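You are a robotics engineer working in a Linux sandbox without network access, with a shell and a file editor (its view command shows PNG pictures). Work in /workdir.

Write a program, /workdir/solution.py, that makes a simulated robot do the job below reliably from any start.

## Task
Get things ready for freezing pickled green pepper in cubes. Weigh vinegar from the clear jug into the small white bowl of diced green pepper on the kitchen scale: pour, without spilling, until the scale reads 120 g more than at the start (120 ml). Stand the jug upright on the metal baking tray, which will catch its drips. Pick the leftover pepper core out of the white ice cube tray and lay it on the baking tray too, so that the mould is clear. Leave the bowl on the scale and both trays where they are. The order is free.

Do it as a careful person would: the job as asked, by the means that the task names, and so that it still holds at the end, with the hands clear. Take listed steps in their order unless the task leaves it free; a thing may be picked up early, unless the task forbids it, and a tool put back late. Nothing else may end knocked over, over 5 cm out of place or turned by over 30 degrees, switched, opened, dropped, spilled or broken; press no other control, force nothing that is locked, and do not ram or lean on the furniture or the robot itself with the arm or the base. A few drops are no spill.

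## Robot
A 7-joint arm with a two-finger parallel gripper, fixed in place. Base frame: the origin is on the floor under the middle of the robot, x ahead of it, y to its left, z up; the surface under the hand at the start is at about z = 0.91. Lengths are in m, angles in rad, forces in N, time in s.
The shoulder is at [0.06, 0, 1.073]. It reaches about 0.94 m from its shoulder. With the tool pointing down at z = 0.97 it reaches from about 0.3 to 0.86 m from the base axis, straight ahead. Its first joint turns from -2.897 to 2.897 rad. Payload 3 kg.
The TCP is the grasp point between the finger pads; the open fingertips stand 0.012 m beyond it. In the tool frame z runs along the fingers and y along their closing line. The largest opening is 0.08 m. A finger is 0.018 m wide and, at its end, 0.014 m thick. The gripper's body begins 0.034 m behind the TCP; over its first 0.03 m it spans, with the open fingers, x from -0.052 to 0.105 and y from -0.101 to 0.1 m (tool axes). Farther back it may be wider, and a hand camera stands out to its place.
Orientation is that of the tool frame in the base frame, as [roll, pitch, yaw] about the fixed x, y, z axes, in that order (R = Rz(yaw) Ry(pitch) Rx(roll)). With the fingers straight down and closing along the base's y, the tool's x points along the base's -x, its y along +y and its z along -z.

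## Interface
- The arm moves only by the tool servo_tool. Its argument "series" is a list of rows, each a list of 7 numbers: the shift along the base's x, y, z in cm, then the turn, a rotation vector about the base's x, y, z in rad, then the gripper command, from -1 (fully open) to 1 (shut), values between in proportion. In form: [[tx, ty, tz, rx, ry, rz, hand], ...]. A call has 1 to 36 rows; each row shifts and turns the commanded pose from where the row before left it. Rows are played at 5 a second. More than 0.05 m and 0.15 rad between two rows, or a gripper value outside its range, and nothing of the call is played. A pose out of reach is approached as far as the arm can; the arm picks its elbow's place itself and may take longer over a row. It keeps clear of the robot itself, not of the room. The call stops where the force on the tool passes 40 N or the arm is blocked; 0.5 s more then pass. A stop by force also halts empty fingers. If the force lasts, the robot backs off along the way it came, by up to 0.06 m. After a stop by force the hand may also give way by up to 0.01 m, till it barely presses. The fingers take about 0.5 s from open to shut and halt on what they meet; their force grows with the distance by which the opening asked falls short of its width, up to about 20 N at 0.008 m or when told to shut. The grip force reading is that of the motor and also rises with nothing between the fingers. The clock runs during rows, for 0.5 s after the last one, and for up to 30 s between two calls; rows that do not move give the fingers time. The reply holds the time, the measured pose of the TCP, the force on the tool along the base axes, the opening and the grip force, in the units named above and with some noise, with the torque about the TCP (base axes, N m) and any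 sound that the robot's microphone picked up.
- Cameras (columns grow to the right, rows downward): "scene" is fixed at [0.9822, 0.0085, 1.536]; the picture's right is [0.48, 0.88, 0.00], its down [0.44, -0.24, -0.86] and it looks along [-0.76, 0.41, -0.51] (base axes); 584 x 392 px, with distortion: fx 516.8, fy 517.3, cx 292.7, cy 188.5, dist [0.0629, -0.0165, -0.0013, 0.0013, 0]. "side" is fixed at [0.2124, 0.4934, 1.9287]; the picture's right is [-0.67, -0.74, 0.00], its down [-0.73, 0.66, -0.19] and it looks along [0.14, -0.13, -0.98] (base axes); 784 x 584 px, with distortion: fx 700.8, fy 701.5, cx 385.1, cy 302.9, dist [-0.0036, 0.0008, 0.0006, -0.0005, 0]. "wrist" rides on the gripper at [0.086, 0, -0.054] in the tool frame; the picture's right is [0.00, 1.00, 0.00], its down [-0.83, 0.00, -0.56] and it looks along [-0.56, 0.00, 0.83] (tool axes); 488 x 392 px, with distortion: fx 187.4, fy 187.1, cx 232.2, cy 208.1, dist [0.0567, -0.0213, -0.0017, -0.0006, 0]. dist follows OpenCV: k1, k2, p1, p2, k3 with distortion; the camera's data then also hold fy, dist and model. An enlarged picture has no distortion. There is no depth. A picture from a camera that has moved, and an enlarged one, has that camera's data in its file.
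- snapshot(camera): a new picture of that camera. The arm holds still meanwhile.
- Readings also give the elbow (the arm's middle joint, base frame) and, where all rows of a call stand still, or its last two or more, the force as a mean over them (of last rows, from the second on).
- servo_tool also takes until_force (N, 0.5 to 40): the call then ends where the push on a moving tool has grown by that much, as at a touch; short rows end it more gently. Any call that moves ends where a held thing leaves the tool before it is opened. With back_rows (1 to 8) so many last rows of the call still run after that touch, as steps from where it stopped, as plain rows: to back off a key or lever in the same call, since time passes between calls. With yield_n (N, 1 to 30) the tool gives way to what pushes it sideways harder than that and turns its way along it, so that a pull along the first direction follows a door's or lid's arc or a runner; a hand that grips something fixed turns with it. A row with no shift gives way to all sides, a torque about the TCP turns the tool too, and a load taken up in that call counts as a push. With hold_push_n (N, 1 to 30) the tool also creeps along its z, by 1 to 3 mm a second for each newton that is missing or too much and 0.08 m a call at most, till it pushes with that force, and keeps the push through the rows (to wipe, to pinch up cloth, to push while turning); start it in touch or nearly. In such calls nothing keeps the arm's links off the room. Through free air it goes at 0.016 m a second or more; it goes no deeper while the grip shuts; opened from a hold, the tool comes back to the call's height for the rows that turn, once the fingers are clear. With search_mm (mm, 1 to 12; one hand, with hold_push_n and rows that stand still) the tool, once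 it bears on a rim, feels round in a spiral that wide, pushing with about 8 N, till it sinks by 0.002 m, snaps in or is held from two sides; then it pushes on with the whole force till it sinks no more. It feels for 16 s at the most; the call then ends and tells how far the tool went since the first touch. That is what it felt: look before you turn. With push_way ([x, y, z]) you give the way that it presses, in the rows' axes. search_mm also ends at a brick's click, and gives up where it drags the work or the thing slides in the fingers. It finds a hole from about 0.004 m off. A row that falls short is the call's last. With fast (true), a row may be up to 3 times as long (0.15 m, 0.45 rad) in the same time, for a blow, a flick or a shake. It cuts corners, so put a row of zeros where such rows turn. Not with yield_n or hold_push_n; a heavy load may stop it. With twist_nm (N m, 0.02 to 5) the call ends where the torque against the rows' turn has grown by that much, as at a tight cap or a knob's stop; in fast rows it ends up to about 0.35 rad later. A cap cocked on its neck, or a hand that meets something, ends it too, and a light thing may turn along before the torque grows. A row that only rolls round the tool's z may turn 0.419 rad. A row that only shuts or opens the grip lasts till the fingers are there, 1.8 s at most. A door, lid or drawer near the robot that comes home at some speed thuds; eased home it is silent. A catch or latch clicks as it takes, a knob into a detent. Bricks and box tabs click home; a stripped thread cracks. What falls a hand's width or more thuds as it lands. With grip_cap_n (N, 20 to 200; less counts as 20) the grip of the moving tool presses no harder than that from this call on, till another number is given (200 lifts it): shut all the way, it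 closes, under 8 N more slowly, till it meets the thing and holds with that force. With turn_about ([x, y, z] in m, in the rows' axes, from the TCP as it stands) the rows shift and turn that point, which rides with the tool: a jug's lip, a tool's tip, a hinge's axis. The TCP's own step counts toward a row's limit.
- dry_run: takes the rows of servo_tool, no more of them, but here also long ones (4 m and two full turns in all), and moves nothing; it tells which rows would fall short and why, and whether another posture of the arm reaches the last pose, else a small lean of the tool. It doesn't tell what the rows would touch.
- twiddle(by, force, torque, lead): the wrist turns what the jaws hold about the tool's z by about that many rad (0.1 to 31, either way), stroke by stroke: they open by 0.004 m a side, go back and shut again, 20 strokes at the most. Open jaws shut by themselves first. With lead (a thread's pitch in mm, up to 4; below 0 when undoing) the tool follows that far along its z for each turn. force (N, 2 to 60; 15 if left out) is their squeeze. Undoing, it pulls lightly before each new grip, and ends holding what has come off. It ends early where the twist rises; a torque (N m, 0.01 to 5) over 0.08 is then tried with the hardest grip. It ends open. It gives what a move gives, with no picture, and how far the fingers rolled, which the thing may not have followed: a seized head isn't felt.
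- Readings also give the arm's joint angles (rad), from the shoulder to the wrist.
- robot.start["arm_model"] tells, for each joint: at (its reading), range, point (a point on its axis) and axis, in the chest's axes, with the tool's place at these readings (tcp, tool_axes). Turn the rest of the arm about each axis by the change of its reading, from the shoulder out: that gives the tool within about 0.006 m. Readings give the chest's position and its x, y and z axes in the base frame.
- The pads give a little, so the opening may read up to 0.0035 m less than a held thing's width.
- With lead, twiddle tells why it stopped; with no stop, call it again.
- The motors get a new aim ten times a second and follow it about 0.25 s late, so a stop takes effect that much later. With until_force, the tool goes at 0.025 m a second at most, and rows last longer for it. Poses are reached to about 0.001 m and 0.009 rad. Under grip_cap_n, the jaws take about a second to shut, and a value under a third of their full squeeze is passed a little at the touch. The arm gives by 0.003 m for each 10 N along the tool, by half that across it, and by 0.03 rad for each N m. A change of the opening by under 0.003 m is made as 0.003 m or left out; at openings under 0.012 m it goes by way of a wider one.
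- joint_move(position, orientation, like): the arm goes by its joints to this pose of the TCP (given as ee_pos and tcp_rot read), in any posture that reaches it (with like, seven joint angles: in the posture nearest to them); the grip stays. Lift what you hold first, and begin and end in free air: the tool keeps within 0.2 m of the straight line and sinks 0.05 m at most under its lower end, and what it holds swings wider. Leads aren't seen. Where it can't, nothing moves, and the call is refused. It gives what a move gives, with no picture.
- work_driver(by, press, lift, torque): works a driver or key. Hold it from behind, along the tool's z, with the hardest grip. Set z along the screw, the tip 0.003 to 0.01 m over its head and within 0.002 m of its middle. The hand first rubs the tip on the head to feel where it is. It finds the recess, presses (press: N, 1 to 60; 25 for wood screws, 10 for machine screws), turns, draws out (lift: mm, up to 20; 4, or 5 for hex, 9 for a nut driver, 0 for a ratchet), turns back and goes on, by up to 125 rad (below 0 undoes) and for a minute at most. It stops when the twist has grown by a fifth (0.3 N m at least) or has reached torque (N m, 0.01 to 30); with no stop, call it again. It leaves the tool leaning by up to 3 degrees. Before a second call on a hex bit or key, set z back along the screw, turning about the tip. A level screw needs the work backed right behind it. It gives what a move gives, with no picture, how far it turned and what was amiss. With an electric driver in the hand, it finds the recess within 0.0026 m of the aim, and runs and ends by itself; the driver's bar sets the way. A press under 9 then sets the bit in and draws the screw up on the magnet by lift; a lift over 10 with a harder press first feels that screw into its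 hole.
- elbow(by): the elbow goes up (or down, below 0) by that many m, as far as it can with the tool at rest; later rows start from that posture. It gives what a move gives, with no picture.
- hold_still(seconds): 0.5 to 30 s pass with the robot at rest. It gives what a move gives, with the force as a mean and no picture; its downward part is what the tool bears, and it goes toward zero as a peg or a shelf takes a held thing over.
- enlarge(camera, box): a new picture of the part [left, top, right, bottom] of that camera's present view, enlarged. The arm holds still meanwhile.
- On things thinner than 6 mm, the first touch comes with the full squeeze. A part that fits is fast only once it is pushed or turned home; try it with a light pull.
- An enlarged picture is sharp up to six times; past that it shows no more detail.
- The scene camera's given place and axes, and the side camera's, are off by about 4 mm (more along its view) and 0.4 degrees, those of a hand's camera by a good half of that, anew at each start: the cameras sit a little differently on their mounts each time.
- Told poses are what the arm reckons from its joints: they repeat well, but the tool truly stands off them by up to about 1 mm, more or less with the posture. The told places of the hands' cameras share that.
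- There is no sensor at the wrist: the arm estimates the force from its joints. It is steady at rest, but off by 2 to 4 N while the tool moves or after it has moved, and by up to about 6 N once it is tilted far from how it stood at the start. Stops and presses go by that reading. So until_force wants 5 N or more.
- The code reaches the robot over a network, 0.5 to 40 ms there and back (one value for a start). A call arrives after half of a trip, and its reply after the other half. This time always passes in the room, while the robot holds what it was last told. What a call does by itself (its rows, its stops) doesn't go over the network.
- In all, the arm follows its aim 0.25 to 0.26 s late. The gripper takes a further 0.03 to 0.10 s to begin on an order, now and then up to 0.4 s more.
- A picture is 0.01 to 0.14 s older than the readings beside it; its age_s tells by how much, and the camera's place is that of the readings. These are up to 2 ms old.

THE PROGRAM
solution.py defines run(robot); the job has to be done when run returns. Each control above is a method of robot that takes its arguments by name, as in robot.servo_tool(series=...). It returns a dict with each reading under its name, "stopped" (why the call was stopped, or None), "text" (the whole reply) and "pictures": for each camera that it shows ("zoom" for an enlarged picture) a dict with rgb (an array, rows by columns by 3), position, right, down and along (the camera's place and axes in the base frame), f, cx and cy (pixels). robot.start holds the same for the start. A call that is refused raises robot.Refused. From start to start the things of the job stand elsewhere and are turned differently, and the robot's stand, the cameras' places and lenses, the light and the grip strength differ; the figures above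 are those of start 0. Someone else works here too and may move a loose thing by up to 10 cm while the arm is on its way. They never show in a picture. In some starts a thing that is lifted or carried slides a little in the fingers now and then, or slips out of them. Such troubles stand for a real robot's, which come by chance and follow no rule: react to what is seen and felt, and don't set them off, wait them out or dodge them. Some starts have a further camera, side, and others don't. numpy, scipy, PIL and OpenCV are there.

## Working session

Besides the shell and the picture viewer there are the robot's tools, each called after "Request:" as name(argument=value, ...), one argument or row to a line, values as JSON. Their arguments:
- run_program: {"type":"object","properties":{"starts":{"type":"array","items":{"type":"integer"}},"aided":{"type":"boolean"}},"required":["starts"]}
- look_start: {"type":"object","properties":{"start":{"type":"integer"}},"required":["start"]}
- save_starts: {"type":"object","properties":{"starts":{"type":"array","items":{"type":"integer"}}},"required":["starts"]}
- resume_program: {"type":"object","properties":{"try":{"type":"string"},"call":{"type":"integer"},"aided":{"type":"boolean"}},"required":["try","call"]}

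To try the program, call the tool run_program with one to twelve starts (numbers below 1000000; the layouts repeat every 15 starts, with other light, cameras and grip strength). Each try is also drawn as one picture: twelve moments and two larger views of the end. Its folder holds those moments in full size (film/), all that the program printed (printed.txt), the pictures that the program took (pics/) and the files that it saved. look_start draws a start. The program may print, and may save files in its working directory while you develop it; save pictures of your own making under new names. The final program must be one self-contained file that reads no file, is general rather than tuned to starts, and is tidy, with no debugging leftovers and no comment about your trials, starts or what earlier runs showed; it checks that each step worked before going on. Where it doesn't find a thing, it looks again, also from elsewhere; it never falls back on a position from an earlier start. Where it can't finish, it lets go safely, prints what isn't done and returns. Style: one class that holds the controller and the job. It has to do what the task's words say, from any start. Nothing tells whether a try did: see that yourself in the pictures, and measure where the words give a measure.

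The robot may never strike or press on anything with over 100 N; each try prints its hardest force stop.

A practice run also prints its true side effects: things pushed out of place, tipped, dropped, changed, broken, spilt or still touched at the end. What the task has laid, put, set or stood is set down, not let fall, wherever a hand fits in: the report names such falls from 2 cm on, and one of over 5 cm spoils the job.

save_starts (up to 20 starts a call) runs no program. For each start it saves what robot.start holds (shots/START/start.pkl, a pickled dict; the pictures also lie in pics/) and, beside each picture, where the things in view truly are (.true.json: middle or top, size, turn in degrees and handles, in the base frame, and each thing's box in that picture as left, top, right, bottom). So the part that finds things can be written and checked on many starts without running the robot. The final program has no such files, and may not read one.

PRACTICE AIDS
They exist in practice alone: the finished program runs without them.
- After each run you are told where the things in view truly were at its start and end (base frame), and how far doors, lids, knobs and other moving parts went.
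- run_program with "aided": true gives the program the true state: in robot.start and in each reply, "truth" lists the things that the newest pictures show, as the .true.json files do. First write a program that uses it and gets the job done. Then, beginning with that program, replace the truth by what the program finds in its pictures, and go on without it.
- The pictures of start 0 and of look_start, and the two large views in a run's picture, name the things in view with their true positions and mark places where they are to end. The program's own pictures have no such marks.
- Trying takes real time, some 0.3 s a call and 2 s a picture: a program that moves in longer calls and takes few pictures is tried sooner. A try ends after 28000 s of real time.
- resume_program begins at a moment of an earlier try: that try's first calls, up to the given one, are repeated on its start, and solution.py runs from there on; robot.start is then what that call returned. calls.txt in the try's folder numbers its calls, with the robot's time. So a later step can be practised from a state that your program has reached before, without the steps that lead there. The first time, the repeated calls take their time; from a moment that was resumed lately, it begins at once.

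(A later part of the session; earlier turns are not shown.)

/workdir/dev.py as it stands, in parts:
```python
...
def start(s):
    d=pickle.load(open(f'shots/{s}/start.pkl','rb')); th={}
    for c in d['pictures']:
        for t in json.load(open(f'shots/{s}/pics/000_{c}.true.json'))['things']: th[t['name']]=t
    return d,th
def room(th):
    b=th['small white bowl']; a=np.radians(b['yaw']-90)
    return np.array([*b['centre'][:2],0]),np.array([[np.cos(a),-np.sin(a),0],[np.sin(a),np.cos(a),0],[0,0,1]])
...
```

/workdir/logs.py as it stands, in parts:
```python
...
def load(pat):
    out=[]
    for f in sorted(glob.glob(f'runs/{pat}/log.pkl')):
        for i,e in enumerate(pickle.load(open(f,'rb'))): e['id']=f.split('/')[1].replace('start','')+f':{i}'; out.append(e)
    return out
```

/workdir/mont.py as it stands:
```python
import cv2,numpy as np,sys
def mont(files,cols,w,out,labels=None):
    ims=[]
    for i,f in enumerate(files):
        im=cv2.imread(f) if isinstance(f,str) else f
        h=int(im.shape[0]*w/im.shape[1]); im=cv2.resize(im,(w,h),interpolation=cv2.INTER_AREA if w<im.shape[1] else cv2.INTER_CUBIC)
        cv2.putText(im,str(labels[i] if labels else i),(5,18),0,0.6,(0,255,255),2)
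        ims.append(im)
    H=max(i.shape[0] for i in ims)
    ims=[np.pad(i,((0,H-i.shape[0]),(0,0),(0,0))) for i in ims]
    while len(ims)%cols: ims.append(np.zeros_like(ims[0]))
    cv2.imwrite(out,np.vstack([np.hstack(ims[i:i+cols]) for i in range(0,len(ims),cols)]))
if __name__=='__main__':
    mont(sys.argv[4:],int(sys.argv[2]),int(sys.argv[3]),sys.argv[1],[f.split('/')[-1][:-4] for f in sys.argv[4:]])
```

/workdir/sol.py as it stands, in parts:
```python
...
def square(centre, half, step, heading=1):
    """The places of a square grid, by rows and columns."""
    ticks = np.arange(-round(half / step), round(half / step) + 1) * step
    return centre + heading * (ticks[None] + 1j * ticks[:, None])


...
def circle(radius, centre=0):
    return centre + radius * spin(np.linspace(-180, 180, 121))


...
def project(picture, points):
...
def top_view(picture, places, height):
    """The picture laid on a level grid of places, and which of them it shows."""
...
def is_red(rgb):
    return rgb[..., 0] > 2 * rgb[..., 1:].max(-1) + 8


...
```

```bash
cd /workdir && sed -n 420,920p sol.py | cut -c1-220
```

```text
        """Holds the open hand so that its camera looks down at a place from the robot's side."""
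        self.opening = 0.08
        self.travel(self.sheltered(place), -self.headings["scale"], height)

    def middle(self):
        return (2 * self.places["tray"] + self.places["mould"] + self.places["scale"]) / 4

    def lookouts(self):
        """Takes the hand to one high place over the counter after another."""
        for offset in (-0.03 - 0.04j, 0.12 - 0.14j, 0.1 + 0.1j, -0.08 - 0.2j, -0.1 + 0.1j):
            self.hover(self.middle() + offset * self.headings["scale"], OVERVIEW)
            yield

    def locate(self, name):
        """Finds a thing from right above it: where it was last seen, or else where other views suggest."""
        def leads():
            if name in self.places:
                yield self.places[name]
            for _ in self.lookouts():
                pictures = [self.snapshot("scene"), self.snapshot("wrist")]
                yield from (place for _, place, _ in self.matches(name, pictures, self.middle(), 0.45)[:4])

        tried = []
        for place in leads():
            if sum(abs(place - earlier) < 0.05 for earlier in tried) < 2:
                self.hover(place - 0.03 * len(tried) % 2 * self.headings["scale"], TRAVEL + 0.06 * (name != "jug"))
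                tried.append(place)
                self.places[name] = place
                if self.update(name):
                    return
        raise RuntimeError(f"the {name} is not to be seen")

    def find_bottle(self):
        """Notes where the tall red bottle stands, which the hand has to keep away from."""
        places, votes = square(self.middle(), 0.6, 0.006), 0
        for picture in (self.snapshot("scene"), self.snapshot("wrist")):
            for height in np.arange(0.01, 0.18, 0.02):
                view, seen = top_view(picture, places, height)
                votes = votes + 1.0 * (is_red(view) & seen)
        votes = ndimage.gaussian_filter(votes, 2)
        if votes.max() > 4:
            self.places["bottle"] = places.flat[votes.argmax()]

    def find_core(self, picture, near, reach):
        """The place and axis of a red collar that has a green stem by it, or None."""
        height = self.floor_at(near) + 0.018
        for _ in range(2):
            places = square(near, reach, 0.001)
            view, seen = top_view(picture, places, height)
            red = cv2.morphologyEx(np.uint8(is_red(view) & seen), cv2.MORPH_CLOSE, np.ones((5, 5)))
            green, collars = places[is_green(view) & seen], []
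            for contour in cv2.findContours(red, cv2.RETR_EXTERNAL, cv2.CHAIN_APPROX_NONE)[0]:
                hull = cv2.moments(cv2.convexHull(contour))
                if 150 < hull["m00"] < 2600:
                    place = places[0, 0] + 0.001 * complex(hull["m10"], hull["m01"]) / hull["m00"]
                    across = np.sqrt(complex(hull["mu20"] - hull["mu02"], 2 * hull["mu11"]) + 1e-9)
                    collars.append((np.sum(np.abs(green - place) < 0.04), place, 1j * unit(across)))
            stem, near, axis = max(collars, key=lambda collar: collar[0], default=(0, 0, 0))
            if stem < 25:
                return None
            height, reach = self.floor_at(near) + 0.018, 0.06
        return near, axis

    def locate_core(self):
        """Finds the core from right above it, and returns its place and axis."""
        def leads():
            yield self.places.get("core", self.places["mould"])
            for _ in self.lookouts():
                for camera in self.camera_order():
                    found = self.find_core(self.snapshot(camera), self.middle(), 0.5)
                    if found:
                        yield found[0]

        for place in leads():
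            for _ in range(3):
                self.hover(place + 0.06 * self.headings["scale"])
                found = self.find_core(self.close_up("wrist", place, MOULD_TOP, 0.17), place, 0.2)
                if not found:
                    break
                if abs(found[0] - place) < 0.04:
                    self.places["core"] = found[0]
                    return found
                place = found[0]
        raise RuntimeError("the core is not to be seen")

    def read_digits(self, picture):
        """The number of grams that the display shows, or None."""
        facing = self.headings["scale"]
        for count, spacing in ((3, 0.0111), (2, 0.012), (1, 0.012)):
            places = square(self.places["scale"] + facing * DISPLAY, 0.052, spacing / 24, -1j * facing)
            ink = -cv2.GaussianBlur(top_view(picture, places, SCALE_TOP)[0].mean(-1)[::-1], (0, 0), 0.8)
            *digits, letter = (cv2.matchTemplate(ink, glyph, cv2.TM_CCOEFF_NORMED) for glyph in GLYPHS)
            letter[:11] = letter[:, :len(letter) // 2] = 0
            row, column = np.unravel_index(letter.argmax(), letter.shape)
            cells = np.array([[fits[row - 11:row - 4, max(left - 3, 0):max(left + 4, 1)].max() for fits in digits]
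                              for left in column - 36 - 24 * np.arange(count + 1)])
            if letter.max() > 0.7 and cells[:-1].max(1).min() > 0.75 and cells[-1].max() < 0.6:
                return int(cells[:-1].argmax(1) @ 10 ** np.arange(count))
        return None

    def read_scale(self):
        """The first reading that a camera gives and that agrees with the last one, or None."""
        for camera in self.camera_order():
            display = self.places["scale"] + self.headings["scale"] * DISPLAY
            grams = self.read_digits(self.close_up(camera, display, SCALE_TOP, 0.05))
            if grams is not None and (self.grams is None or -15 < grams - self.grams < 45):
                return grams
        return None

    def settle(self):
        """Waits till the scale reads the same twice."""
        last = None
        for attempt in range(8):
            self.state = self.robot.hold_still(seconds=0.5)
            grams = self.read_scale()
            if grams is None and attempt % 2:
                self.find_again("scale")
            if grams is not None and last is not None and abs(grams - last) <= attempt // 3:
                self.grams = grams
                return
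            last = grams
        raise RuntimeError("the scale gives no steady reading")

    def survey(self):
        """Finds the scale and the trays, first roughly and then from close by."""
        pictures = list(self.cameras.values())
        for bearing in (0, -25, 25, -50, None):
            for name in {"scale", "mould", "tray"} - set(self.places):
                self.accept(name, [match for picture in pictures
                                   for match in self.matches(name, [picture], self.shoulder + 0.2, 0.85)])
            if len(self.places) == 3:
                break
            if bearing is None:
                raise RuntimeError("the scale or a tray is not to be seen")
            self.move(point(self.shoulder + 0.32 * spin(bearing), OVERVIEW), until_force=10)
            pictures = [self.snapshot(camera) for camera in self.cameras]
        next(self.lookouts())
        for name in [name for name in ("scale", "mould", "tray") if not self.update(name)]:
            self.locate(name)
        self.places["bowl"] = self.places["scale"] + 0.02 * self.headings["scale"]

    # The core

    def tray_spot(self, distance, toward):
        """The place so far from the tray's middle along its length, on the side nearer to another place."""
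        middle, along = self.places["tray"], self.headings["tray"]
        return middle + along * np.copysign(distance, ((toward - middle) / along).real)

    def pick_core(self):
        place, axis = self.locate_core()
        heading = axis * np.copysign(1, (axis / -self.headings["scale"]).real)
        height = self.floor_at(place) + 0.018
        self.opening = 0.064
        self.travel(place, heading, height + 0.07)
        found = self.find_core(self.close_up("wrist", place, height, 0.06), place, 0.06)
        if not found or abs(found[0] - place) > 0.015:
            raise RuntimeError("the core has moved")
        place = self.places["core"] = found[0]
        self.move(point(place, height + 0.04))
        self.descend(place, height)
        # The core is soft: close in small steps, and stop at the first firm touch.
        self.opening = 0.053
        while self.state["gripper_force"] < 5 and self.opening > 0.015:
            self.set_opening(self.opening - 0.0032)
        self.held = "core"
        self.move(point(place, CARRY_CORE), speed=0.05)
        if not self.holds_something():
            raise RuntimeError("the core did not come up")

    def holds_something(self):
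        return self.state["width"] > max(self.opening + 0.0008, 0.012) and self.state["gripper_force"] > 2

    def lay_core(self):
        heading = plan(self.pose()[1][:, 0])
        spots = [self.tray_spot(distance, (self.shoulder + self.places["mould"]) / 2) for distance in (0.08, 0.06, 0.04)]
        spot = next((spot for spot in spots if self.reaches(spot, heading, CARRY_CORE, 0.02)), spots[-1])
        self.move(point(spot, CARRY_CORE), speed=0.12)
        self.move(point(spot, TRAY_FLOOR + 0.042), speed=0.08)
        if not self.holds_something():
            raise RuntimeError("the core slipped out")
        self.places["core"] = spot
        self.release_here(TRAY_FLOOR + 0.016)

    def release_here(self, lowest):
        """Lowers the hand till what it holds touches down, and opens it."""
        self.move(point(plan(self.pose()[0]), lowest), speed=0.02, until_force=5)
        self.set_opening(0.064)
        self.held = None
        self.rise()

    def core_is_on_tray(self):
        place, _ = self.locate_core()
        self.update("tray")
        return self.lies_on("tray", place, 0.24, 0.15)

    def clear_mould(self):
        self.find_again("tray")
        self.pick_core()
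        self.lay_core()
        if not self.core_is_on_tray():
            raise RuntimeError("the core lies off the tray")

    # The jug

    def handle_pose(self, turn=1):
        """The place and heading of the hand on the jug's handle, were the jug turned by so much."""
        spout = self.headings["jug"] * turn
        return self.places["jug"] + spout * HANDLE[0], spout

    def rim_pose(self, bearing, side, turn=1):
        """The same for a pinch on its rim, at a bearing from the spout."""
        outward = self.headings["jug"] * spin(bearing) * turn
        return self.places["jug"] + 0.057 * outward, side * outward

    def come_to_jug(self, pose_of, opening, height):
        """Brings the fingers around a part of the jug, after a last look at it from close by."""
        self.opening = opening
        self.travel(*pose_of(), OVER_JUG)
        if not self.update("jug", reach=0.012, heading=self.headings["jug"]):
            raise RuntimeError("the jug has moved")
        place, heading = pose_of()
        self.move(point(place, 0.168), frame(heading))
        self.descend(place, self.floor_at(self.places["jug"]) + height)

    def turn_jug(self):
        """Takes the jug by its rim and turns it till the hand can get at its handle."""
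        choices = []
        for bearing, side, angle in combinations(np.r_[-130:-49:20, 50:131:20], (-1, 1), np.arange(-180, 181, 15)):
            path = [self.rim_pose(bearing, 1j * side, turn) for turn in spin(np.linspace(0, angle, 7))]
            handle = self.handle_pose(spin(angle))
            rolls = np.diff([self.wrist_angle(*pose) for pose in path])
            if abs(angle) > 20 and np.abs(rolls).max() < 1 and all(self.has_room(*pose) for pose in (*path, handle)):
                stretch = max(abs(place - self.shoulder) for place, _ in path) + abs(handle[0] - self.shoulder)
                later_turn = self.wrist_angle(self.staging_place(), self.pouring_heading()) - self.wrist_angle(*handle)
                choices.append((stretch + 0.02 * (abs(np.radians(angle)) + abs(later_turn)), bearing, 1j * side, angle))
        for _, bearing, side, angle in sorted(choices, key=lambda choice: choice[0])[:40]:
            if all(self.reaches(*self.rim_pose(bearing, side, turn), OVER_JUG, 0.127) for turn in (1, spin(angle))):
                break
        else:
            raise RuntimeError("the jug stands where the hand cannot take it")
        self.come_to_jug(lambda: self.rim_pose(bearing, side), 0.036, 0.127)
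        self.set_opening(0, grip_cap_n=200)
        if self.state["width"] < 0.001:
            raise RuntimeError("the fingers missed the jug's rim")
        position = self.pose()[0]
        self.move(position + 0.012 * UP, speed=0.03)
        axis = point(self.places["jug"], position[2] - COUNTER) - position
        self.play(self.steps(np.zeros(3), UP * np.radians(angle), 1, 0.4), turn_about=axis.tolist())
        self.move(point(plan(self.pose()[0]), position[2] - COUNTER), speed=0.02)
        self.set_opening(0.036)

    def grip_jug(self):
        self.locate("jug")
        self.find_bottle()
        for turns_left in (2, 1, 0):
            if self.has_room(*self.handle_pose()) and self.reaches(*self.handle_pose(), CARRY_JUG, HANDLE[2]):
                break
            if not turns_left:
                raise RuntimeError("the jug's handle is out of reach")
            self.turn_jug()
            self.locate("jug")
        self.come_to_jug(self.handle_pose, 0.052, HANDLE[2])
        self.set_opening(0, grip_cap_n=20)
        if not 0.017 < self.state["width"] < 0.026:
            raise RuntimeError("the fingers missed the jug's handle")
        self.held, self.hold, self.fresh_hold = "jug", np.zeros(4), None

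    def jug_points(self, points, holds, axes):
        """Where points of the held jug are from the TCP, for each of the holds."""
        pitch, ahead, above, beside = np.moveaxis(holds, -1, 0).reshape(4, *holds.shape[:-1], *[1] * (points.ndim - 1))
        x, y, z = np.moveaxis(points - HANDLE, -1, 0)
        cos, sin = np.cos(np.radians(pitch)), np.sin(np.radians(pitch))
        return np.stack([cos * x + sin * z + ahead, y + beside, cos * z - sin * x + above], -1) @ axes.T

    def measure_hold(self, pitch, leeway):
        """Fits the jug's rim in the hand camera's picture, expecting about this pitch; tells whether it showed."""
        if not self.holds_something():
            raise RuntimeError("the jug slipped out")
        position, axes = self.pose()
        expected = np.r_[pitch, self.hold[1:]]
        extremes = expected + np.outer((-leeway, leeway), (1, 0, 0, 0))
        picture = self.enlarge("wrist", position + self.jug_points(JUG_RIM * [1.25, 1.25, 1], extremes, axes))
        rough, fine = (edge_gauge(picture, position - 0.06 * axes[:, 2], tolerance) for tolerance in (0.0012, 0.0005))

        def rim_at(holds):
            return position + self.jug_points(JUG_RIM, holds, axes)

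        slack = np.arange(-0.006, 0.007, 0.003) if self.fresh_hold is None else np.array([-0.002, 0, 0.002])
        holds = expected + combinations(np.arange(-leeway, leeway + 1, 1.5), slack, np.arange(-0.012, 0.007, 0.003), slack)
        ratings = rough(rim_at(holds)).mean(-1)
        seeds = [part[ratings[part].argmax()] for part in np.array_split(np.arange(len(holds)), 5)]
        holds = np.array([climb(fine, rim_at, holds[seed], (0.8, 0.0015, 0.0015, 0.0015)) for seed in seeds])
        fits = [overall_fit(ratings) for ratings in fine(rim_at(holds))]
        if max(fits) > 0.22:
            self.hold = holds[np.argmax(fits)]
        return max(fits) > 0.22

    def check_hold(self):
        """Follows the jug in the fingers, and calls for a new grip before it slides out."""
        if self.measure_hold(self.hold[0], 9) and self.fresh_hold[2] - self.hold[2] > 0.011:
            raise RuntimeError("the jug is sliding out of the fingers")

    def jug_offset(self, local, axes):
        """From the TCP to a point of the jug. A fresh hold has a known height, which shows the camera's error."""
        error = 0 if self.fresh_hold is None else np.clip(self.fresh_hold[2] + 0.003, -0.006, 0.006)
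        return self.jug_points(local, self.hold * [1, 1, 1, 0] - [0, 0, error, 0], axes)

    def pouring_heading(self):
        """Across the arm and along the display, so that the jug does not hide it."""
        return unit(self.places["bowl"] - 0.11j * self.headings["scale"] - self.shoulder) * spin(80)

    def staging_place(self):
        return self.places["bowl"] + self.pouring_heading() * (-0.25 + 0.11j)

    def lift_jug(self):
        """Lifts the jug, which pivots in the light grip, and lets it settle at a pitch that suits pouring."""
        position, axes = self.pose()
        lip = self.places["jug"] + self.headings["jug"] * LIP[0]
        nearest = min(abs(self.places.get(name, lip + 1) - lip) for name in ("bowl", "bottle"))
        ahead = np.clip(nearest - 0.08, 0, 0.05 if self.floor_at(self.places["jug"]) else 0.025)
        self.hold[0] = 35
        self.move(position + axes @ [ahead, 0, 0.035], speed=0.025)
        self.move(position + axes @ [ahead, 0, 0.075], speed=0.02)
        self.move(point(plan(self.pose()[0]), CARRY_JUG), speed=0.06)
        stage, heading = point(self.staging_place(), CARRY_JUG), self.pouring_heading()
        self.move(stage, speed=0.08)
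        self.swing(stage, heading)
        lean = 32
        self.hold[0] += lean
        for _ in range(4):
            self.move(stage, frame(heading, -lean), turn_speed=0.2)
            if self.measure_hold(self.hold[0], 18) and self.hold[0] > 66:
                self.fresh_hold = self.hold.copy()
                self.set_opening(0, grip_cap_n=200)
                return
            more = np.clip(71 - self.hold[0], 3, 12)
            lean, self.hold[0] = lean + more, self.hold[0] + more
        raise RuntimeError("the jug does not hang as it should")

    def pouring_pose(self, pitch):
        """The pose, at a pitch of the hand, with the lip over the bowl and the jug's belly clear of its rim."""
        heading, tilt = self.pouring_heading(), np.radians(pitch + self.hold[0])
        axes = frame(heading, pitch, -10)
        lip = point(self.places["bowl"] - 0.015 * heading, BOWL_RIM + 0.02 + 0.045 / np.tan(min(tilt, 1.4)))
        return lip - self.jug_offset(LIP, axes), axes

    def come_to_bowl(self):
        self.find_again("bowl")
        self.pitch = 45 - self.hold[0]
        position, axes = self.pouring_pose(self.pitch)
        self.move(point(plan(self.pose()[0]), position[2] - COUNTER), axes, 0.08, 0.2)
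        self.move(position, speed=0.08)
        self.check_hold()
        self.find_again("bowl")
        self.pitch = self.brink - 5 - self.hold[0]
        self.aim = self.pouring_pose(self.pitch)
        self.move(*self.aim, 0.08, 0.2)

    def tilt_by(self, degrees):
        """Tilts the jug about its lip, from the last aim so that the noise of the readings stays out of the flow."""
        self.pitch += degrees
        (start, start_axes), self.aim = self.aim, self.pouring_pose(self.pitch)
        self.play(self.steps(self.aim[0] - start, Rotation.from_matrix(self.aim[1] @ start_axes.T).as_rotvec(), 0.1, 0.4))

    def pour_portion(self):
        """Pours most of what is missing, or the last of it, steering the flow by the display."""
        first, clock, flow = self.grams, self.state["clock"], 0.0
        reserve = 24 if self.goal - first > 35 else 0.5
        for count in range(1, 80):
            missing = self.goal - self.grams
            if missing <= reserve + 0.6 * flow or self.pitch + self.hold[0] > 100:
                break
            wanted = np.clip(missing / 5, 1.2, 8)
            flowing = self.grams > first + 1
            self.tilt_by(max(0.045 * wanted + 0.1 * (wanted - flow), -1) if flowing else np.clip(missing / 50, 0.3, 2))
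            grams = self.read_scale()
            if grams is None:
                break
            flow += 0.45 * ((grams - self.grams) / (self.state["clock"] - clock) - flow)
            self.grams, clock = grams, self.state["clock"]
            if flowing:
                self.brink = self.pitch + self.hold[0]
            if count % 8 == 0 and missing > 40:
                self.check_hold()

    def pour(self):
        """Pours in portions, since the scale reads true only once the vinegar has come to rest."""
        self.come_to_bowl()
        for _ in range(8):
            self.pour_portion()
            self.tilt_by(-5)
            self.settle()
            if self.grams >= self.goal - 1:
                return
            if self.pitch + self.hold[0] > 94:
                break
            self.check_hold()
            self.tilt_by(4)
        raise RuntimeError("too little vinegar came out")

    def stand_jug(self):
        """Carries the jug to the tray, sets the front of its base down and draws it upright over that edge."""
        position, axes = self.pose()
        heading = plan(axes[:, 1]) / 1j
        tilt = np.degrees(np.arcsin(-axes[2, 0])) + self.hold[0]
        if tilt > 48:
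            self.move(*self.pouring_pose(45 - self.hold[0]), 0.1, 0.4)
        heading, lean = unit(heading), max(self.hold[0] - 34, 0)
        axes = frame(heading, -lean)
        level = max(self.pose()[0][2] - COUNTER, CARRY_JUG)
        self.move(point(plan(self.pose()[0]), level), speed=0.06)
        self.move(point(self.staging_place(), level), speed=0.08)
        self.move(None, axes, turn_speed=0.25)
        self.find_again("tray")
        spot = self.tray_spot(-0.06, self.places.get("core", self.shoulder))
        toe = point(spot + TOE[0] * heading, TRAY_FLOOR)
        ahead = axes @ frame(pitch=lean)[:, 0] * 0.015
        self.move(toe + ahead + 0.05 * UP - self.jug_offset(TOE, axes), speed=0.08)
        self.set_opening(0, grip_cap_n=20)
        self.measure_hold(self.hold[0], 12)
        tilt, path = self.hold[0] - lean, []
        for share in np.linspace(1, 0, 19):
            self.hold[0] = lean + share * tilt
            path.append(toe + share * ahead + (0.005 * share - 0.001) * UP - self.jug_offset(TOE, axes))
        self.move(path[0], speed=0.04)
        self.play([self.row(shift) for shift in np.diff(path, axis=0)])
        self.places["jug"], self.headings["jug"] = spot, heading
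        self.set_opening(0.06)
        self.held = None
        self.move(self.pose()[0] + 0.07 * axes[:, 2], speed=0.08)
        self.rise()

    def jug_is_on_tray(self):
        self.locate("jug")
        self.update("tray")
        return self.lies_on("tray", self.places["jug"], 0.175, 0.085)

    def weigh_vinegar(self):
        self.hover(self.places["scale"] - 0.1 * self.headings["scale"])
        self.find_again("scale")
        self.settle()
        self.goal = self.goal or self.grams + AMOUNT
        thirsty = self.grams < self.goal - 2
        if thirsty or not self.jug_is_on_tray():
            self.grip_jug()
            self.lift_jug()
            if thirsty:
                self.pour()
            self.stand_jug()
            if not self.jug_is_on_tray():
                raise RuntimeError("the jug stands off the tray")

    # The job

    def let_go(self):
        """Sets down whatever the hand still holds, and draws the hand back."""
        if self.held == "jug" and self.holds_something():
            try:
                self.stand_jug()
            except RuntimeError:
                self.move(point(self.staging_place(), CARRY_JUG), speed=0.05, until_force=10)
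                self.release_here(HANDLE[2])
        elif self.held == "core" and self.holds_something():
            self.release_here(0.016)
        self.held = None
        self.set_opening(max(self.opening, 0.045))
        self.rise()

    def attempt(self, step, tries):
        """Runs a step till it works; returns its last trouble if it never does."""
        for _ in range(tries):
            try:
                step()
                return None
            except (RuntimeError, self.robot.Refused) as error:
                trouble = error
            try:
                self.let_go()
            except (RuntimeError, self.robot.Refused):
                pass
        return trouble

    def run(self):
        trouble = self.attempt(self.survey, 1)
        if trouble:
            print(f"Nothing is done: {trouble}.")
            return
        trouble = self.attempt(self.clear_mould, 6)
        if trouble:
            print(f"Not done: the core is not laid on the baking tray ({trouble}).")
        trouble = self.attempt(self.weigh_vinegar, 6)
        if trouble:
            print(f"Not done: weighing the vinegar and standing the jug on the baking tray ({trouble}).")
        if self.goal:
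            print(f"The scale reads {self.grams - self.goal + AMOUNT} g more than at the start.")


def run(robot):
    Job(robot).run()
```

```bash
cd /workdir && cat aid_v1.py; cat t_off.py; cat logs.py; cat dev.py; ls runs
```

```text
import pickle, traceback
class Spy:
    def __init__(s,r):
        s.r=r; s.start=r.start; s.T={}; s.n=0; s.take(r.start)
    def take(s,rep):
        for t in rep.get('truth',[]):
            old=s.T.get(t['name'])
            s.T[t['name']]=t
    def __getattr__(s,k):
        f=getattr(s.r,k)
        if not callable(f): return f
        def g(**a):
            rep=f(**a); s.n+=1
            if k!='dry_run':
                s.take(rep)
                known=('clock','ee_pos','tcp_rot','force','moment','width','gripper_force','joint angles','elbow','chest position','chest axes','mean force',"joints allow a turn about the tool's z of")
                x=[l for l in rep['text'].split('\n') if l.split(':')[0] not in known]
                if k in('servo_tool','hold_still') and (x or rep['stopped']): print('  !!',s.n,rep['clock'],str(rep['stopped'])[:60],[l[:150] for l in x if not l.startswith('stopped')],rep['ee_pos'],rep['force'],rep['joint angles'])
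            elif not rep['text'].startswith('every'): print('  dry',rep['text'][:300])
            return rep
        return g
cx=lambda t: complex(*t['centre'][:2]); hd=lambda t: np.exp(1j*np.radians(t['yaw']))
class Aided(Job):
    log=[]
    def keep(s,kind,pics,**k):
        s.log.append(dict(kind=kind,pics=pics,T=dict(s.robot.T),pose=s.pose(),clock=s.state['clock'],n=s.robot.n,hold=s.hold,**k))
    def true(s,name):
        T=s.robot.T; n={'scale':'small white bowl','bowl':'small white bowl','mould':'ice cube tray','tray':'baking tray','jug':'measuring jug'}[name]
        if name=='tray' and 'tray' in T: return complex(*T['tray']['top'][:2]),hd(T['tray'])
        if name=='mould' and n not in T: b,f=s.true('scale'); return b+f*(-0.28+0.059j),f
        if n not in T:
            for c in s.cameras: s.snapshot(c)
        t=T[n]
        if name=='scale': f=hd(t)*-1j; return cx(t)-0.02*f,f
        if name=='jug': return cx(t)-0.0135*hd(t),-hd(t)
        return cx(t),hd(t)
    def find(s,name,pictures,near,reach):
        r=s.true(name); s.keep('find',pictures,name=name,near=near,reach=reach,true=r)
        if name in s.places and abs(s.places[name][0]-r[0])>0.004 and name!='bowl': print('  MOVED',name,s.state['clock'],np.round(r[0]-s.places[name][0],3),round(np.degrees(np.angle(r[1]/s.places[name][1]))))
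        return r
    def find_bottle(s,pictures):
        r=s.true('bowl')[0]+s.facing*(0.08-0.36j); s.keep('bottle',pictures,true=r); return r
    def find_core(s,picture):
        t=s.robot.T['red pepper core']; s.keep('core',[picture]); print('  core',s.state['clock'],t['centre'],t['yaw'],t['tilt']); return cx(t),t['centre'][2]-COUNTER,hd(t)
    def true_hold(s):
        t=s.robot.T['measuring jug']; p,G=s.pose(); c=G.T@(t['centre']-p); h=G.T@(t['handles'][0]-p)
        d=c-h; pitch=np.degrees(np.arctan2(-d[2],d[0])-np.arctan2(0.0075,0.0805))
        cands=np.arange(-30,110,0.1); e=[abs(np.degrees(np.arccos((G@frame(pitch=a))[2,2].clip(-1,1)))-t['tilt'])+0.3*abs(a-pitch) for a in cands]; pitch=cands[np.argmin(e)]
        sh=c-frame(pitch=pitch)@[0.0795,0,-0.0435]
        return np.array([pitch,sh[0],sh[2]]),sh[1]
    def measure_hold(s):
        pic=s.snapshot('wrist'); s.hold,y=s.true_hold()
        a=np.exp(1j*np.arange(0,6.2,0.2))*0.085+0.005; p,G=s.pose()
        z=s.enlarge('wrist',np.array([p+s.jug_offset(np.array([q.real,q.imag,0.145]),G) for q in a]))
        s.keep('hold',[pic,z],true=s.hold); print('  hold',s.state['clock'],'%.1f %.4f %.4f'%tuple(s.hold),round(y,4),'tilt',s.robot.T['measuring jug']['tilt'],'w',s.state['width'],'q',s.state['joint angles'])
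    def read_digits(s,picture):
        r=Job.read_digits(s,picture)
        if r is None: print('  unread',s.robot.n)
        return r
    def note(s,m,full=True):
        if m.startswith('pour '):
            h,y=s.true_hold(); print(m.split()[1]+':'+m.split()[2],end=' ')
            if np.abs((h-s.hold)/[3,.003,.003]).max()>1: print('\n  SLID',np.round(h,4),s.state['clock']); s.hold=h
            return
        l=s.state; print(m,l['clock'],*(['p',l['ee_pos'],'F',l['force'],'w',l['width'],'g',l['gripper_force'],'q',l['joint angles']] if full else []))
def run(robot):
    import io,contextlib
    j=Aided(Spy(robot)); buf=io.StringIO()
    with contextlib.redirect_stdout(buf):
        try: j.run()
        except Exception: print(traceback.format_exc())
    open('out.txt','w').write(buf.getvalue())
    pickle.dump(j.log,open('log.pkl','wb'))
from logs import *
import sol,sys,time
from sol import *
class Fake(Job):
    def __init__(s,e):
        s.e=e; T=e['T']; cx=lambda t: complex(*t['centre'][:2]); hd=lambda t: np.exp(1j*np.radians(t['yaw']))
        b=T['small white bowl']; f=hd(b)*-1j; t=T['tray']
        s.places=dict(scale=cx(b)-0.02*f,bowl=cx(b),mould=cx(b)+f*(-0.3+0.059j),tray=complex(*t['top'][:2])); s.headings=dict(scale=f,mould=f,tray=hd(t)); s.it=iter(e['pics'][::-1])
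    def snapshot(s,c): return next(s.it)
if __name__=='__main__':
  for e in load(sys.argv[1]):
    if 'tray' not in e['T']: continue
    j=Fake(e); t0=time.time()
    if e['kind']=='bottle':
        j.find_bottle(); print(e['id'],'bottle',np.round((j.places.get('bottle',9)-e['true'])/j.headings['scale'],3),'%.1f'%(time.time()-t0))
    if e['kind']=='core':
        t=e['T']['red pepper core']; c=complex(*t['centre'][:2]); h=spin(t['yaw']); r=j.find_core(e['pics'][0],c+0.02,0.2)
        print(e['id'],'core',r and (np.round(1000*(r[0]-c)/h),round(np.angle((r[1]/h)**2,deg=True)/2)),'%.1f'%(time.time()-t0))
    if e['kind']=='find' and e['name']=='jug' and len(e['pics'])==2:
        c,d=e['true']; M=j.matches('jug',e['pics'][::-1],j.middle(),0.45); print(e['id'],'jug wide',[(round(m[0],2),int(1000*abs(m[1]-c))) for m in M[:5]],'%.1f'%(time.time()-t0))
from dev import *
def load(pat):
    out=[]
    for f in sorted(glob.glob(f'runs/{pat}/log.pkl')):
        for i,e in enumerate(pickle.load(open(f,'rb'))): e['id']=f.split('/')[1].replace('start','')+f':{i}'; out.append(e)
    return out
import pickle,json,numpy as np,cv2,glob,os
from mont import mont
def project(p,X):
    d=np.asarray(X,float)-p['position']
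    z=d@p['along']; z=np.where(z>1e-3,z,1e-3); x=d@p['right']/z; y=d@p['down']/z
    if 'dist' in p:
        k1,k2,p1,p2,k3=p['dist']; r=np.minimum(x*x+y*y,2.8); g=1+k1*r+k2*r*r+k3*r**3
        x,y=x*g+2*p1*x*y+p2*(r+2*x*x),y*g+p1*(r+2*y*y)+2*p2*x*y
    return np.stack([p['cx']+p['f']*x,p['cy']+p.get('fy',p['f'])*y],-1)
def loadpic(f):
    f=f[:-4] if f.endswith('.png') else f
    p=json.load(open(f+'.json')); p={k:(np.array(v) if isinstance(v,list) else v) for k,v in p.items()}
    p['rgb']=cv2.imread(f+'.png')[...,::-1].copy(); return p
def start(s):
    d=pickle.load(open(f'shots/{s}/start.pkl','rb')); th={}
    for c in d['pictures']:
        for t in json.load(open(f'shots/{s}/pics/000_{c}.true.json'))['things']: th[t['name']]=t
    return d,th
def room(th):
    b=th['small white bowl']; a=np.radians(b['yaw']-90)
    return np.array([*b['centre'][:2],0]),np.array([[np.cos(a),-np.sin(a),0],[np.sin(a),np.cos(a),0],[0,0,1]])
def rect(p,o,R,ur,vr,z,res):
    u,v=np.meshgrid(np.arange(ur[0],ur[1],res),np.arange(vr[1],vr[0],-res))
    X=np.stack([u,v,np.full_like(u,z)],-1)@R.T+o
    q=project(p,X).astype(np.float32)
    return cv2.remap(p['rgb'],q[...,0],q[...,1],cv2.INTER_LINEAR)
def gam(im,g=0.6): return (255*(im/255.)**g).astype(np.uint8)
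def planeview(p,o,a,b,ar,br,res,step=0.01,g=0.7):
    u,v=np.meshgrid(np.arange(ar[0],ar[1],res),np.arange(br[1],br[0],-res))
    X=o+u[...,None]*a+v[...,None]*b
    q=project(p,X).astype(np.float32)
    im=gam(cv2.remap(p['rgb'],q[...,0],q[...,1],cv2.INTER_CUBIC),g)[...,::-1].copy(); ov=im.copy()
    if step:
      for k in range(int(ar[0]/step)-1,int(ar[1]/step)+1):
        x=int(round((k*step-ar[0])/res)); cv2.line(ov,(x,0),(x,3000),(0,255,0),1)
        if k%2==0: cv2.putText(im,str(int(round(k*step*1000))),(x-8,im.shape[0]-5),0,0.4,(0,255,255))
      for k in range(int(br[0]/step)-1,int(br[1]/step)+1):
        y=int(round((br[1]-k*step)/res)); cv2.line(ov,(0,y),(3000,y),(0,255,0),1)
        if k%2==0: cv2.putText(im,str(int(round(k*step*1000))),(0,y+4),0,0.4,(0,255,255))
    return cv2.addWeighted(im,0.8,ov,0.2,0)
002_start12
003_start13
004_start12
005_start13
006_start13
007_start1
008_start1
011_start1
012_start0
012_start14
013_start0
013_start14
014_start2
014_start3
014_start4
014_start5
014_start6
014_start7
```

```bash
cd /workdir && python3 t_off.py '01[34]_start*' | grep bottle; python3 - <<'E'
from logs import *
L=[e for e in load('01[34]_start*') if e['kind']=='bottle']
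ims=[]
for e in L[:8]:
    for p in e['pics']:
        im=p['rgb'][...,::-1].copy()
        for h in (0,0.1,0.18,0.22):
            q=project(p,np.array([e['true'].real,e['true'].imag,0.91+h])); cv2.circle(im,tuple(int(x) for x in q),3,(0,255,0),-1)
        f=f'v/b_{len(ims)}.png'; cv2.imwrite(f,im); ims.append(f)
print(ims)
os.system('python3 mont.py v/m.png 4 480 '+' '.join(ims))
E
```

```text
013_0:3 bottle (0.015+0.074j) 0.1
013_14:3 bottle (-0.008-0.024j) 0.1
014_2:3 bottle (0.005+0.005j) 0.1
014_3:3 bottle (-0.007-0.016j) 0.1
014_4:3 bottle (0.008+0.012j) 0.1
014_5:3 bottle (-0.013+0.032j) 0.1
014_6:3 bottle (0.007+0.014j) 0.1
014_7:3 bottle (-0.002-0.031j) 0.1
['v/b_0.png', 'v/b_1.png', 'v/b_2.png', 'v/b_3.png', 'v/b_4.png', 'v/b_5.png', 'v/b_6.png', 'v/b_7.png', 'v/b_8.png', 'v/b_9.png', 'v/b_10.png', 'v/b_11.png', 'v/b_12.png', 'v/b_13.png', 'v/b_14.png', 'v/b_15.png']
```

View /workdir/v/m.png

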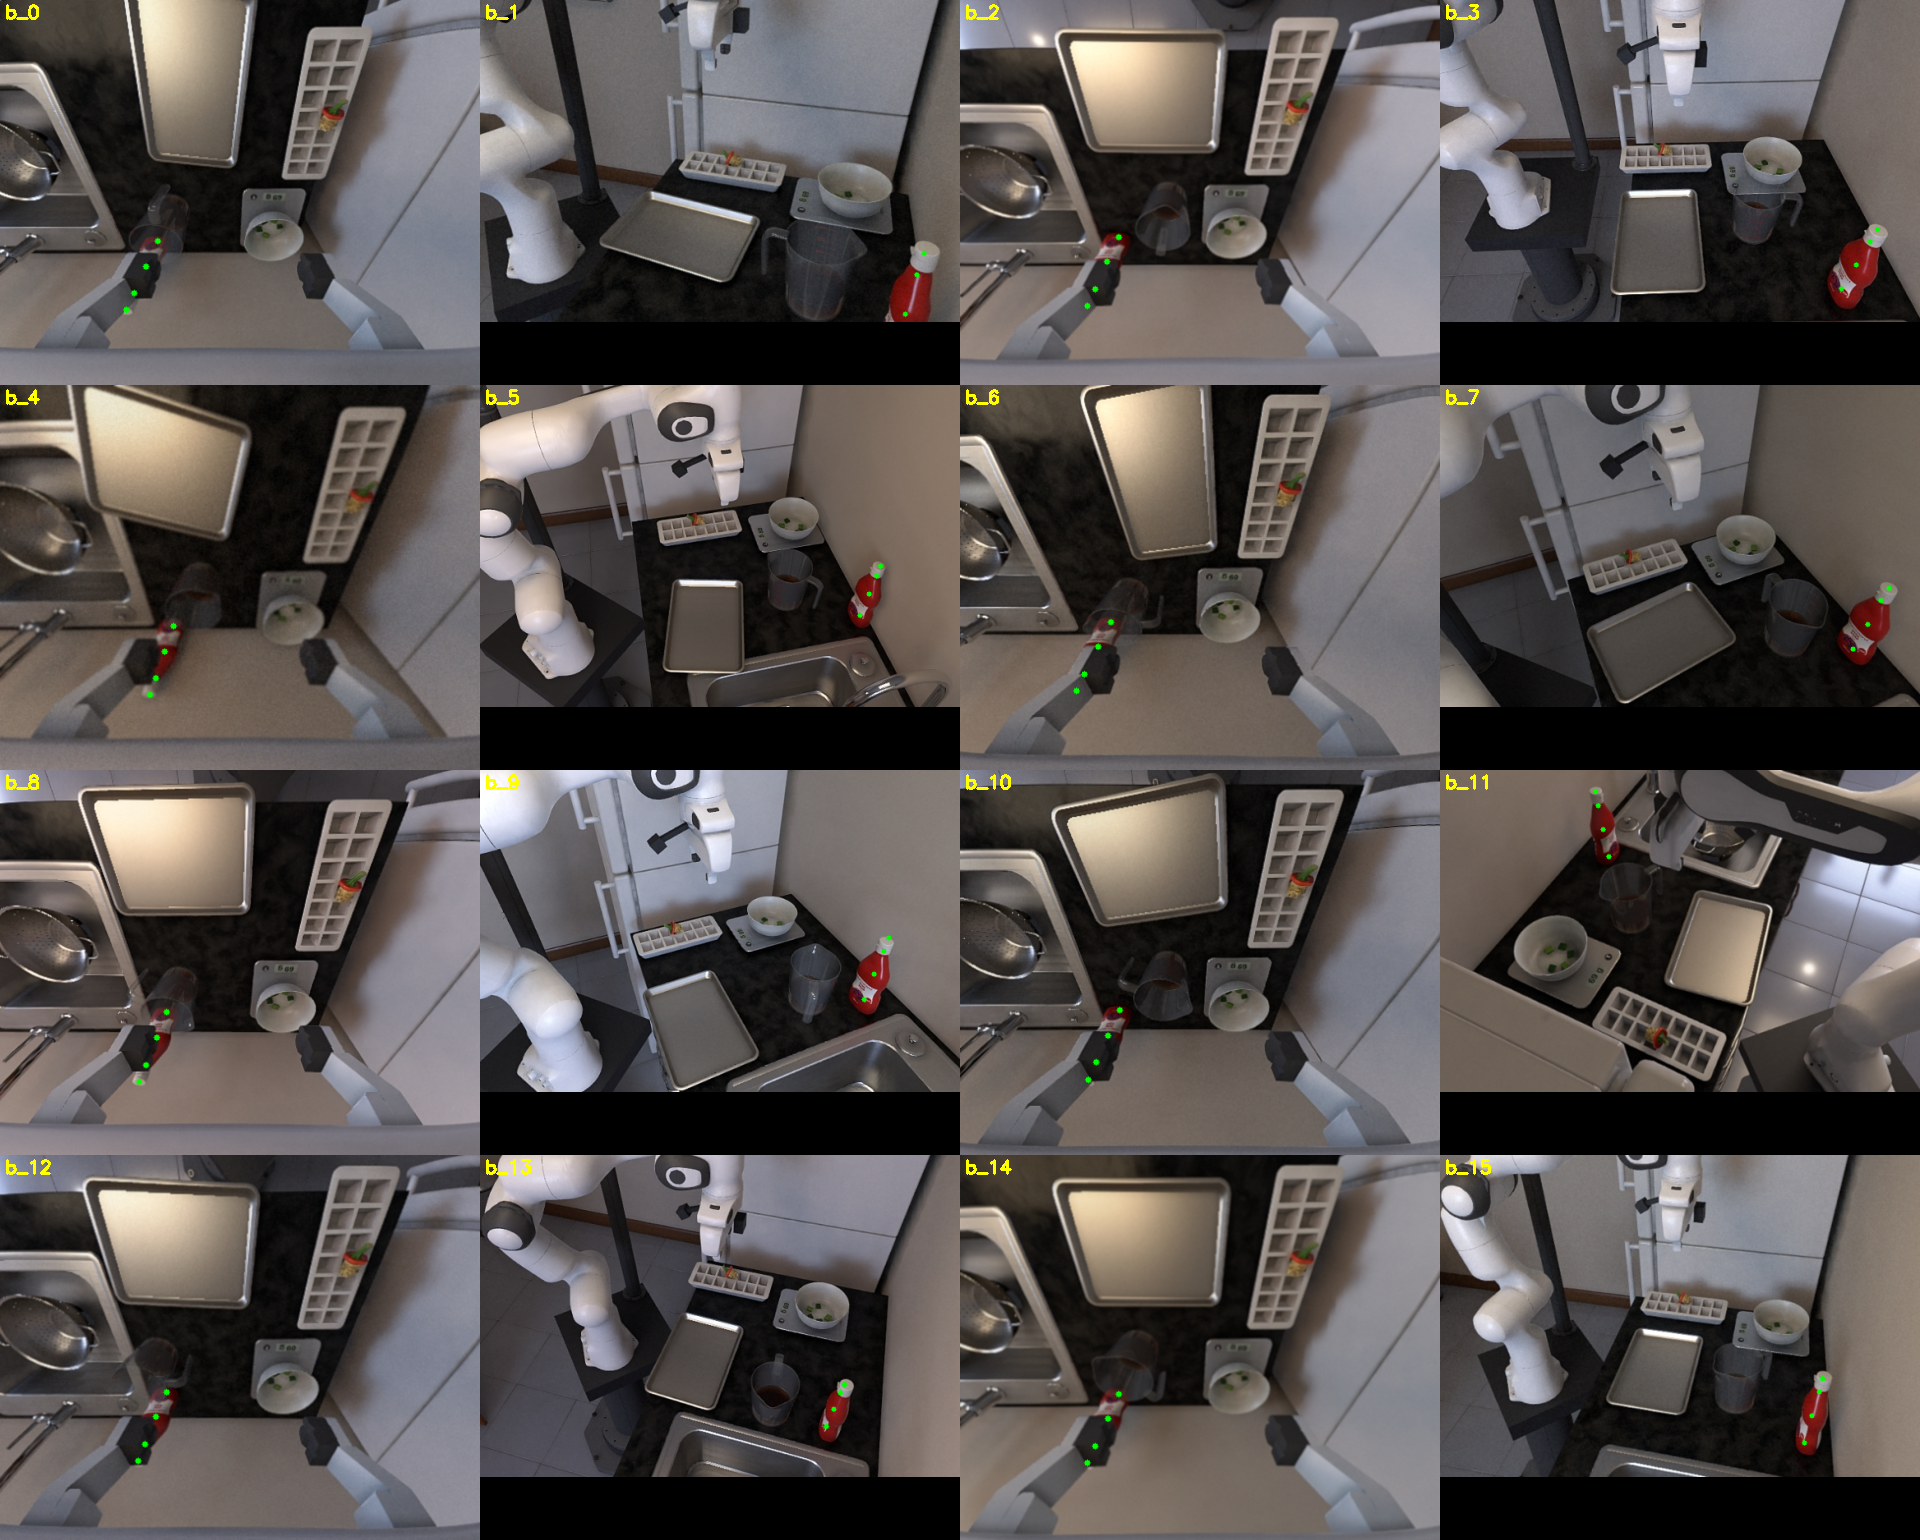

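```bash
cd /workdir && cat > t_bot.py <<'E'
from logs import *
from sol import *
def fb(pics,mid,top):
    places, votes = square(mid, 0.6, 0.005), 0
    for picture in pics:
        for height in np.arange(0.055, 0.24, 0.01):
            view, seen = top_view(picture, places, height)
            votes = votes + (is_red(view) & seen) * (1.0 if height < top else -1.0) * (2 if height>0.14 else 1)
    votes = ndimage.gaussian_filter(votes, 1.5)
    return places.flat[votes.argmax()], votes.max()
for top in (0.18,0.19,0.2):
  E=[];V=[]
  for s in range(30):
    d,th=start(s); o,R=room(th); f=complex(R[0,0],R[1,0]); b=complex(*o[:2]); true=b+f*(0.08-0.36j)
    p,v=fb([d['pictures']['scene']],b+f*(-0.25-0.1j),top); E.append((p-true)/f); V.append(v)
  E=np.array(E); print(top,np.round(1000*np.abs(E)).astype(int),np.round(np.median(E.real),3),np.round(np.median(E.imag),3),np.round(V).astype(int))
E
python3 t_bot.py; python3 - <<'E'
import sys; sys.path.insert(0,'/workdir')
import os; os.chdir('/workdir')
from dev import *
for s in range(15):
    d,th=start(s); o,R=room(th)
    for n,t in th.items():
        if 'bottle' in n or 'ketchup' in n or 'soap' in n: print(s,n,np.round((np.array(t['centre'])-o)@R,3),t['size'])
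E
```

```text
0.18 [20 20  5  9 15  8  9 10 40 15 11  7 11 18 11  5 20  6  9 13  6  8 10  9
  3 18  7  9 16 11] 0.002 0.002 [13 14 14 14 13 14 15 13  2 15 12 14 13 12 14 14 13 15 14 14 14 15 13 15
 14 13 15 13 12  9]
0.19 [12 30 15 10 23  9 16 13 40 16 20 10  3 13 20 15 17 16 17 13  5  6 15 16
 12 11 10  8 13 11] -0.007 -0.003 [13 16 15 15 14 15 17 15  3 17 13 16 14 13 15 15 14 16 14 15 15 17 15 17
 14 14 16 13 13 10]
0.2 [12 37 26 20 39 25 23 20 34 20 36 15 34 12 25 20 20 27 32 20 15 13 15 19
 23 20 16 21 50 18] -0.012 -0.012 [14 17 16 16 15 16 18 16  3 18 14 17 15 14 16 16 15 17 15 17 16 19 16 18
 15 15 17 14 15 10]Traceback (most recent call last):
  File "<stdin>", line 7, in <module>
KeyError: 'size'
```

```bash
cd /workdir && python3 - <<'E'
from logs import *
L=load('01[34]_start*')
for e in L[:14]: print(e['id'],e['kind'],e.get('name'),len(e['pics']),[p['rgb'].shape for p in e['pics']],np.round(e['pose'][0],2))
E
python3 mont.py v/m.png 3 600 shots/8/pics/000_scene.png shots/23/pics/000_scene.png shots/38/pics/000_scene.png shots/8/pics/000_wrist.png shots/8/pics/000_side.png shots/29/pics/000_scene.png
```

```text
013_0:0 find scale 3 [(392, 584, 3), (392, 488, 3), (584, 784, 3)] [0.43 0.06 1.29]
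013_0:1 find mould 3 [(392, 584, 3), (392, 488, 3), (584, 784, 3)] [0.43 0.06 1.29]
013_0:2 find tray 3 [(392, 584, 3), (392, 488, 3), (584, 784, 3)] [0.43 0.06 1.29]
013_0:3 bottle None 2 [(392, 488, 3), (392, 584, 3)] [0.31 0.37 1.3 ]
013_0:4 find jug 2 [(392, 488, 3), (392, 584, 3)] [0.31 0.37 1.3 ]
013_0:5 find scale 1 [(392, 488, 3)] [0.31 0.37 1.3 ]
013_0:6 find mould 1 [(392, 488, 3)] [0.31 0.37 1.3 ]
013_0:7 find tray 1 [(392, 488, 3)] [0.31 0.37 1.3 ]
013_0:8 find jug 1 [(392, 488, 3)] [0.31 0.37 1.3 ]
013_0:9 find bowl 1 [(392, 488, 3)] [0.31 0.37 1.3 ]
013_0:10 find mould 1 [(392, 488, 3)] [0.21 0.44 1.21]
013_0:11 core None 1 [(392, 488, 3)] [0.21 0.44 1.21]
013_0:12 core None 1 [(392, 488, 3)] [0.15 0.49 1.03]
013_0:13 find tray 1 [(392, 488, 3)] [0.15 0.49 1.  ]
```

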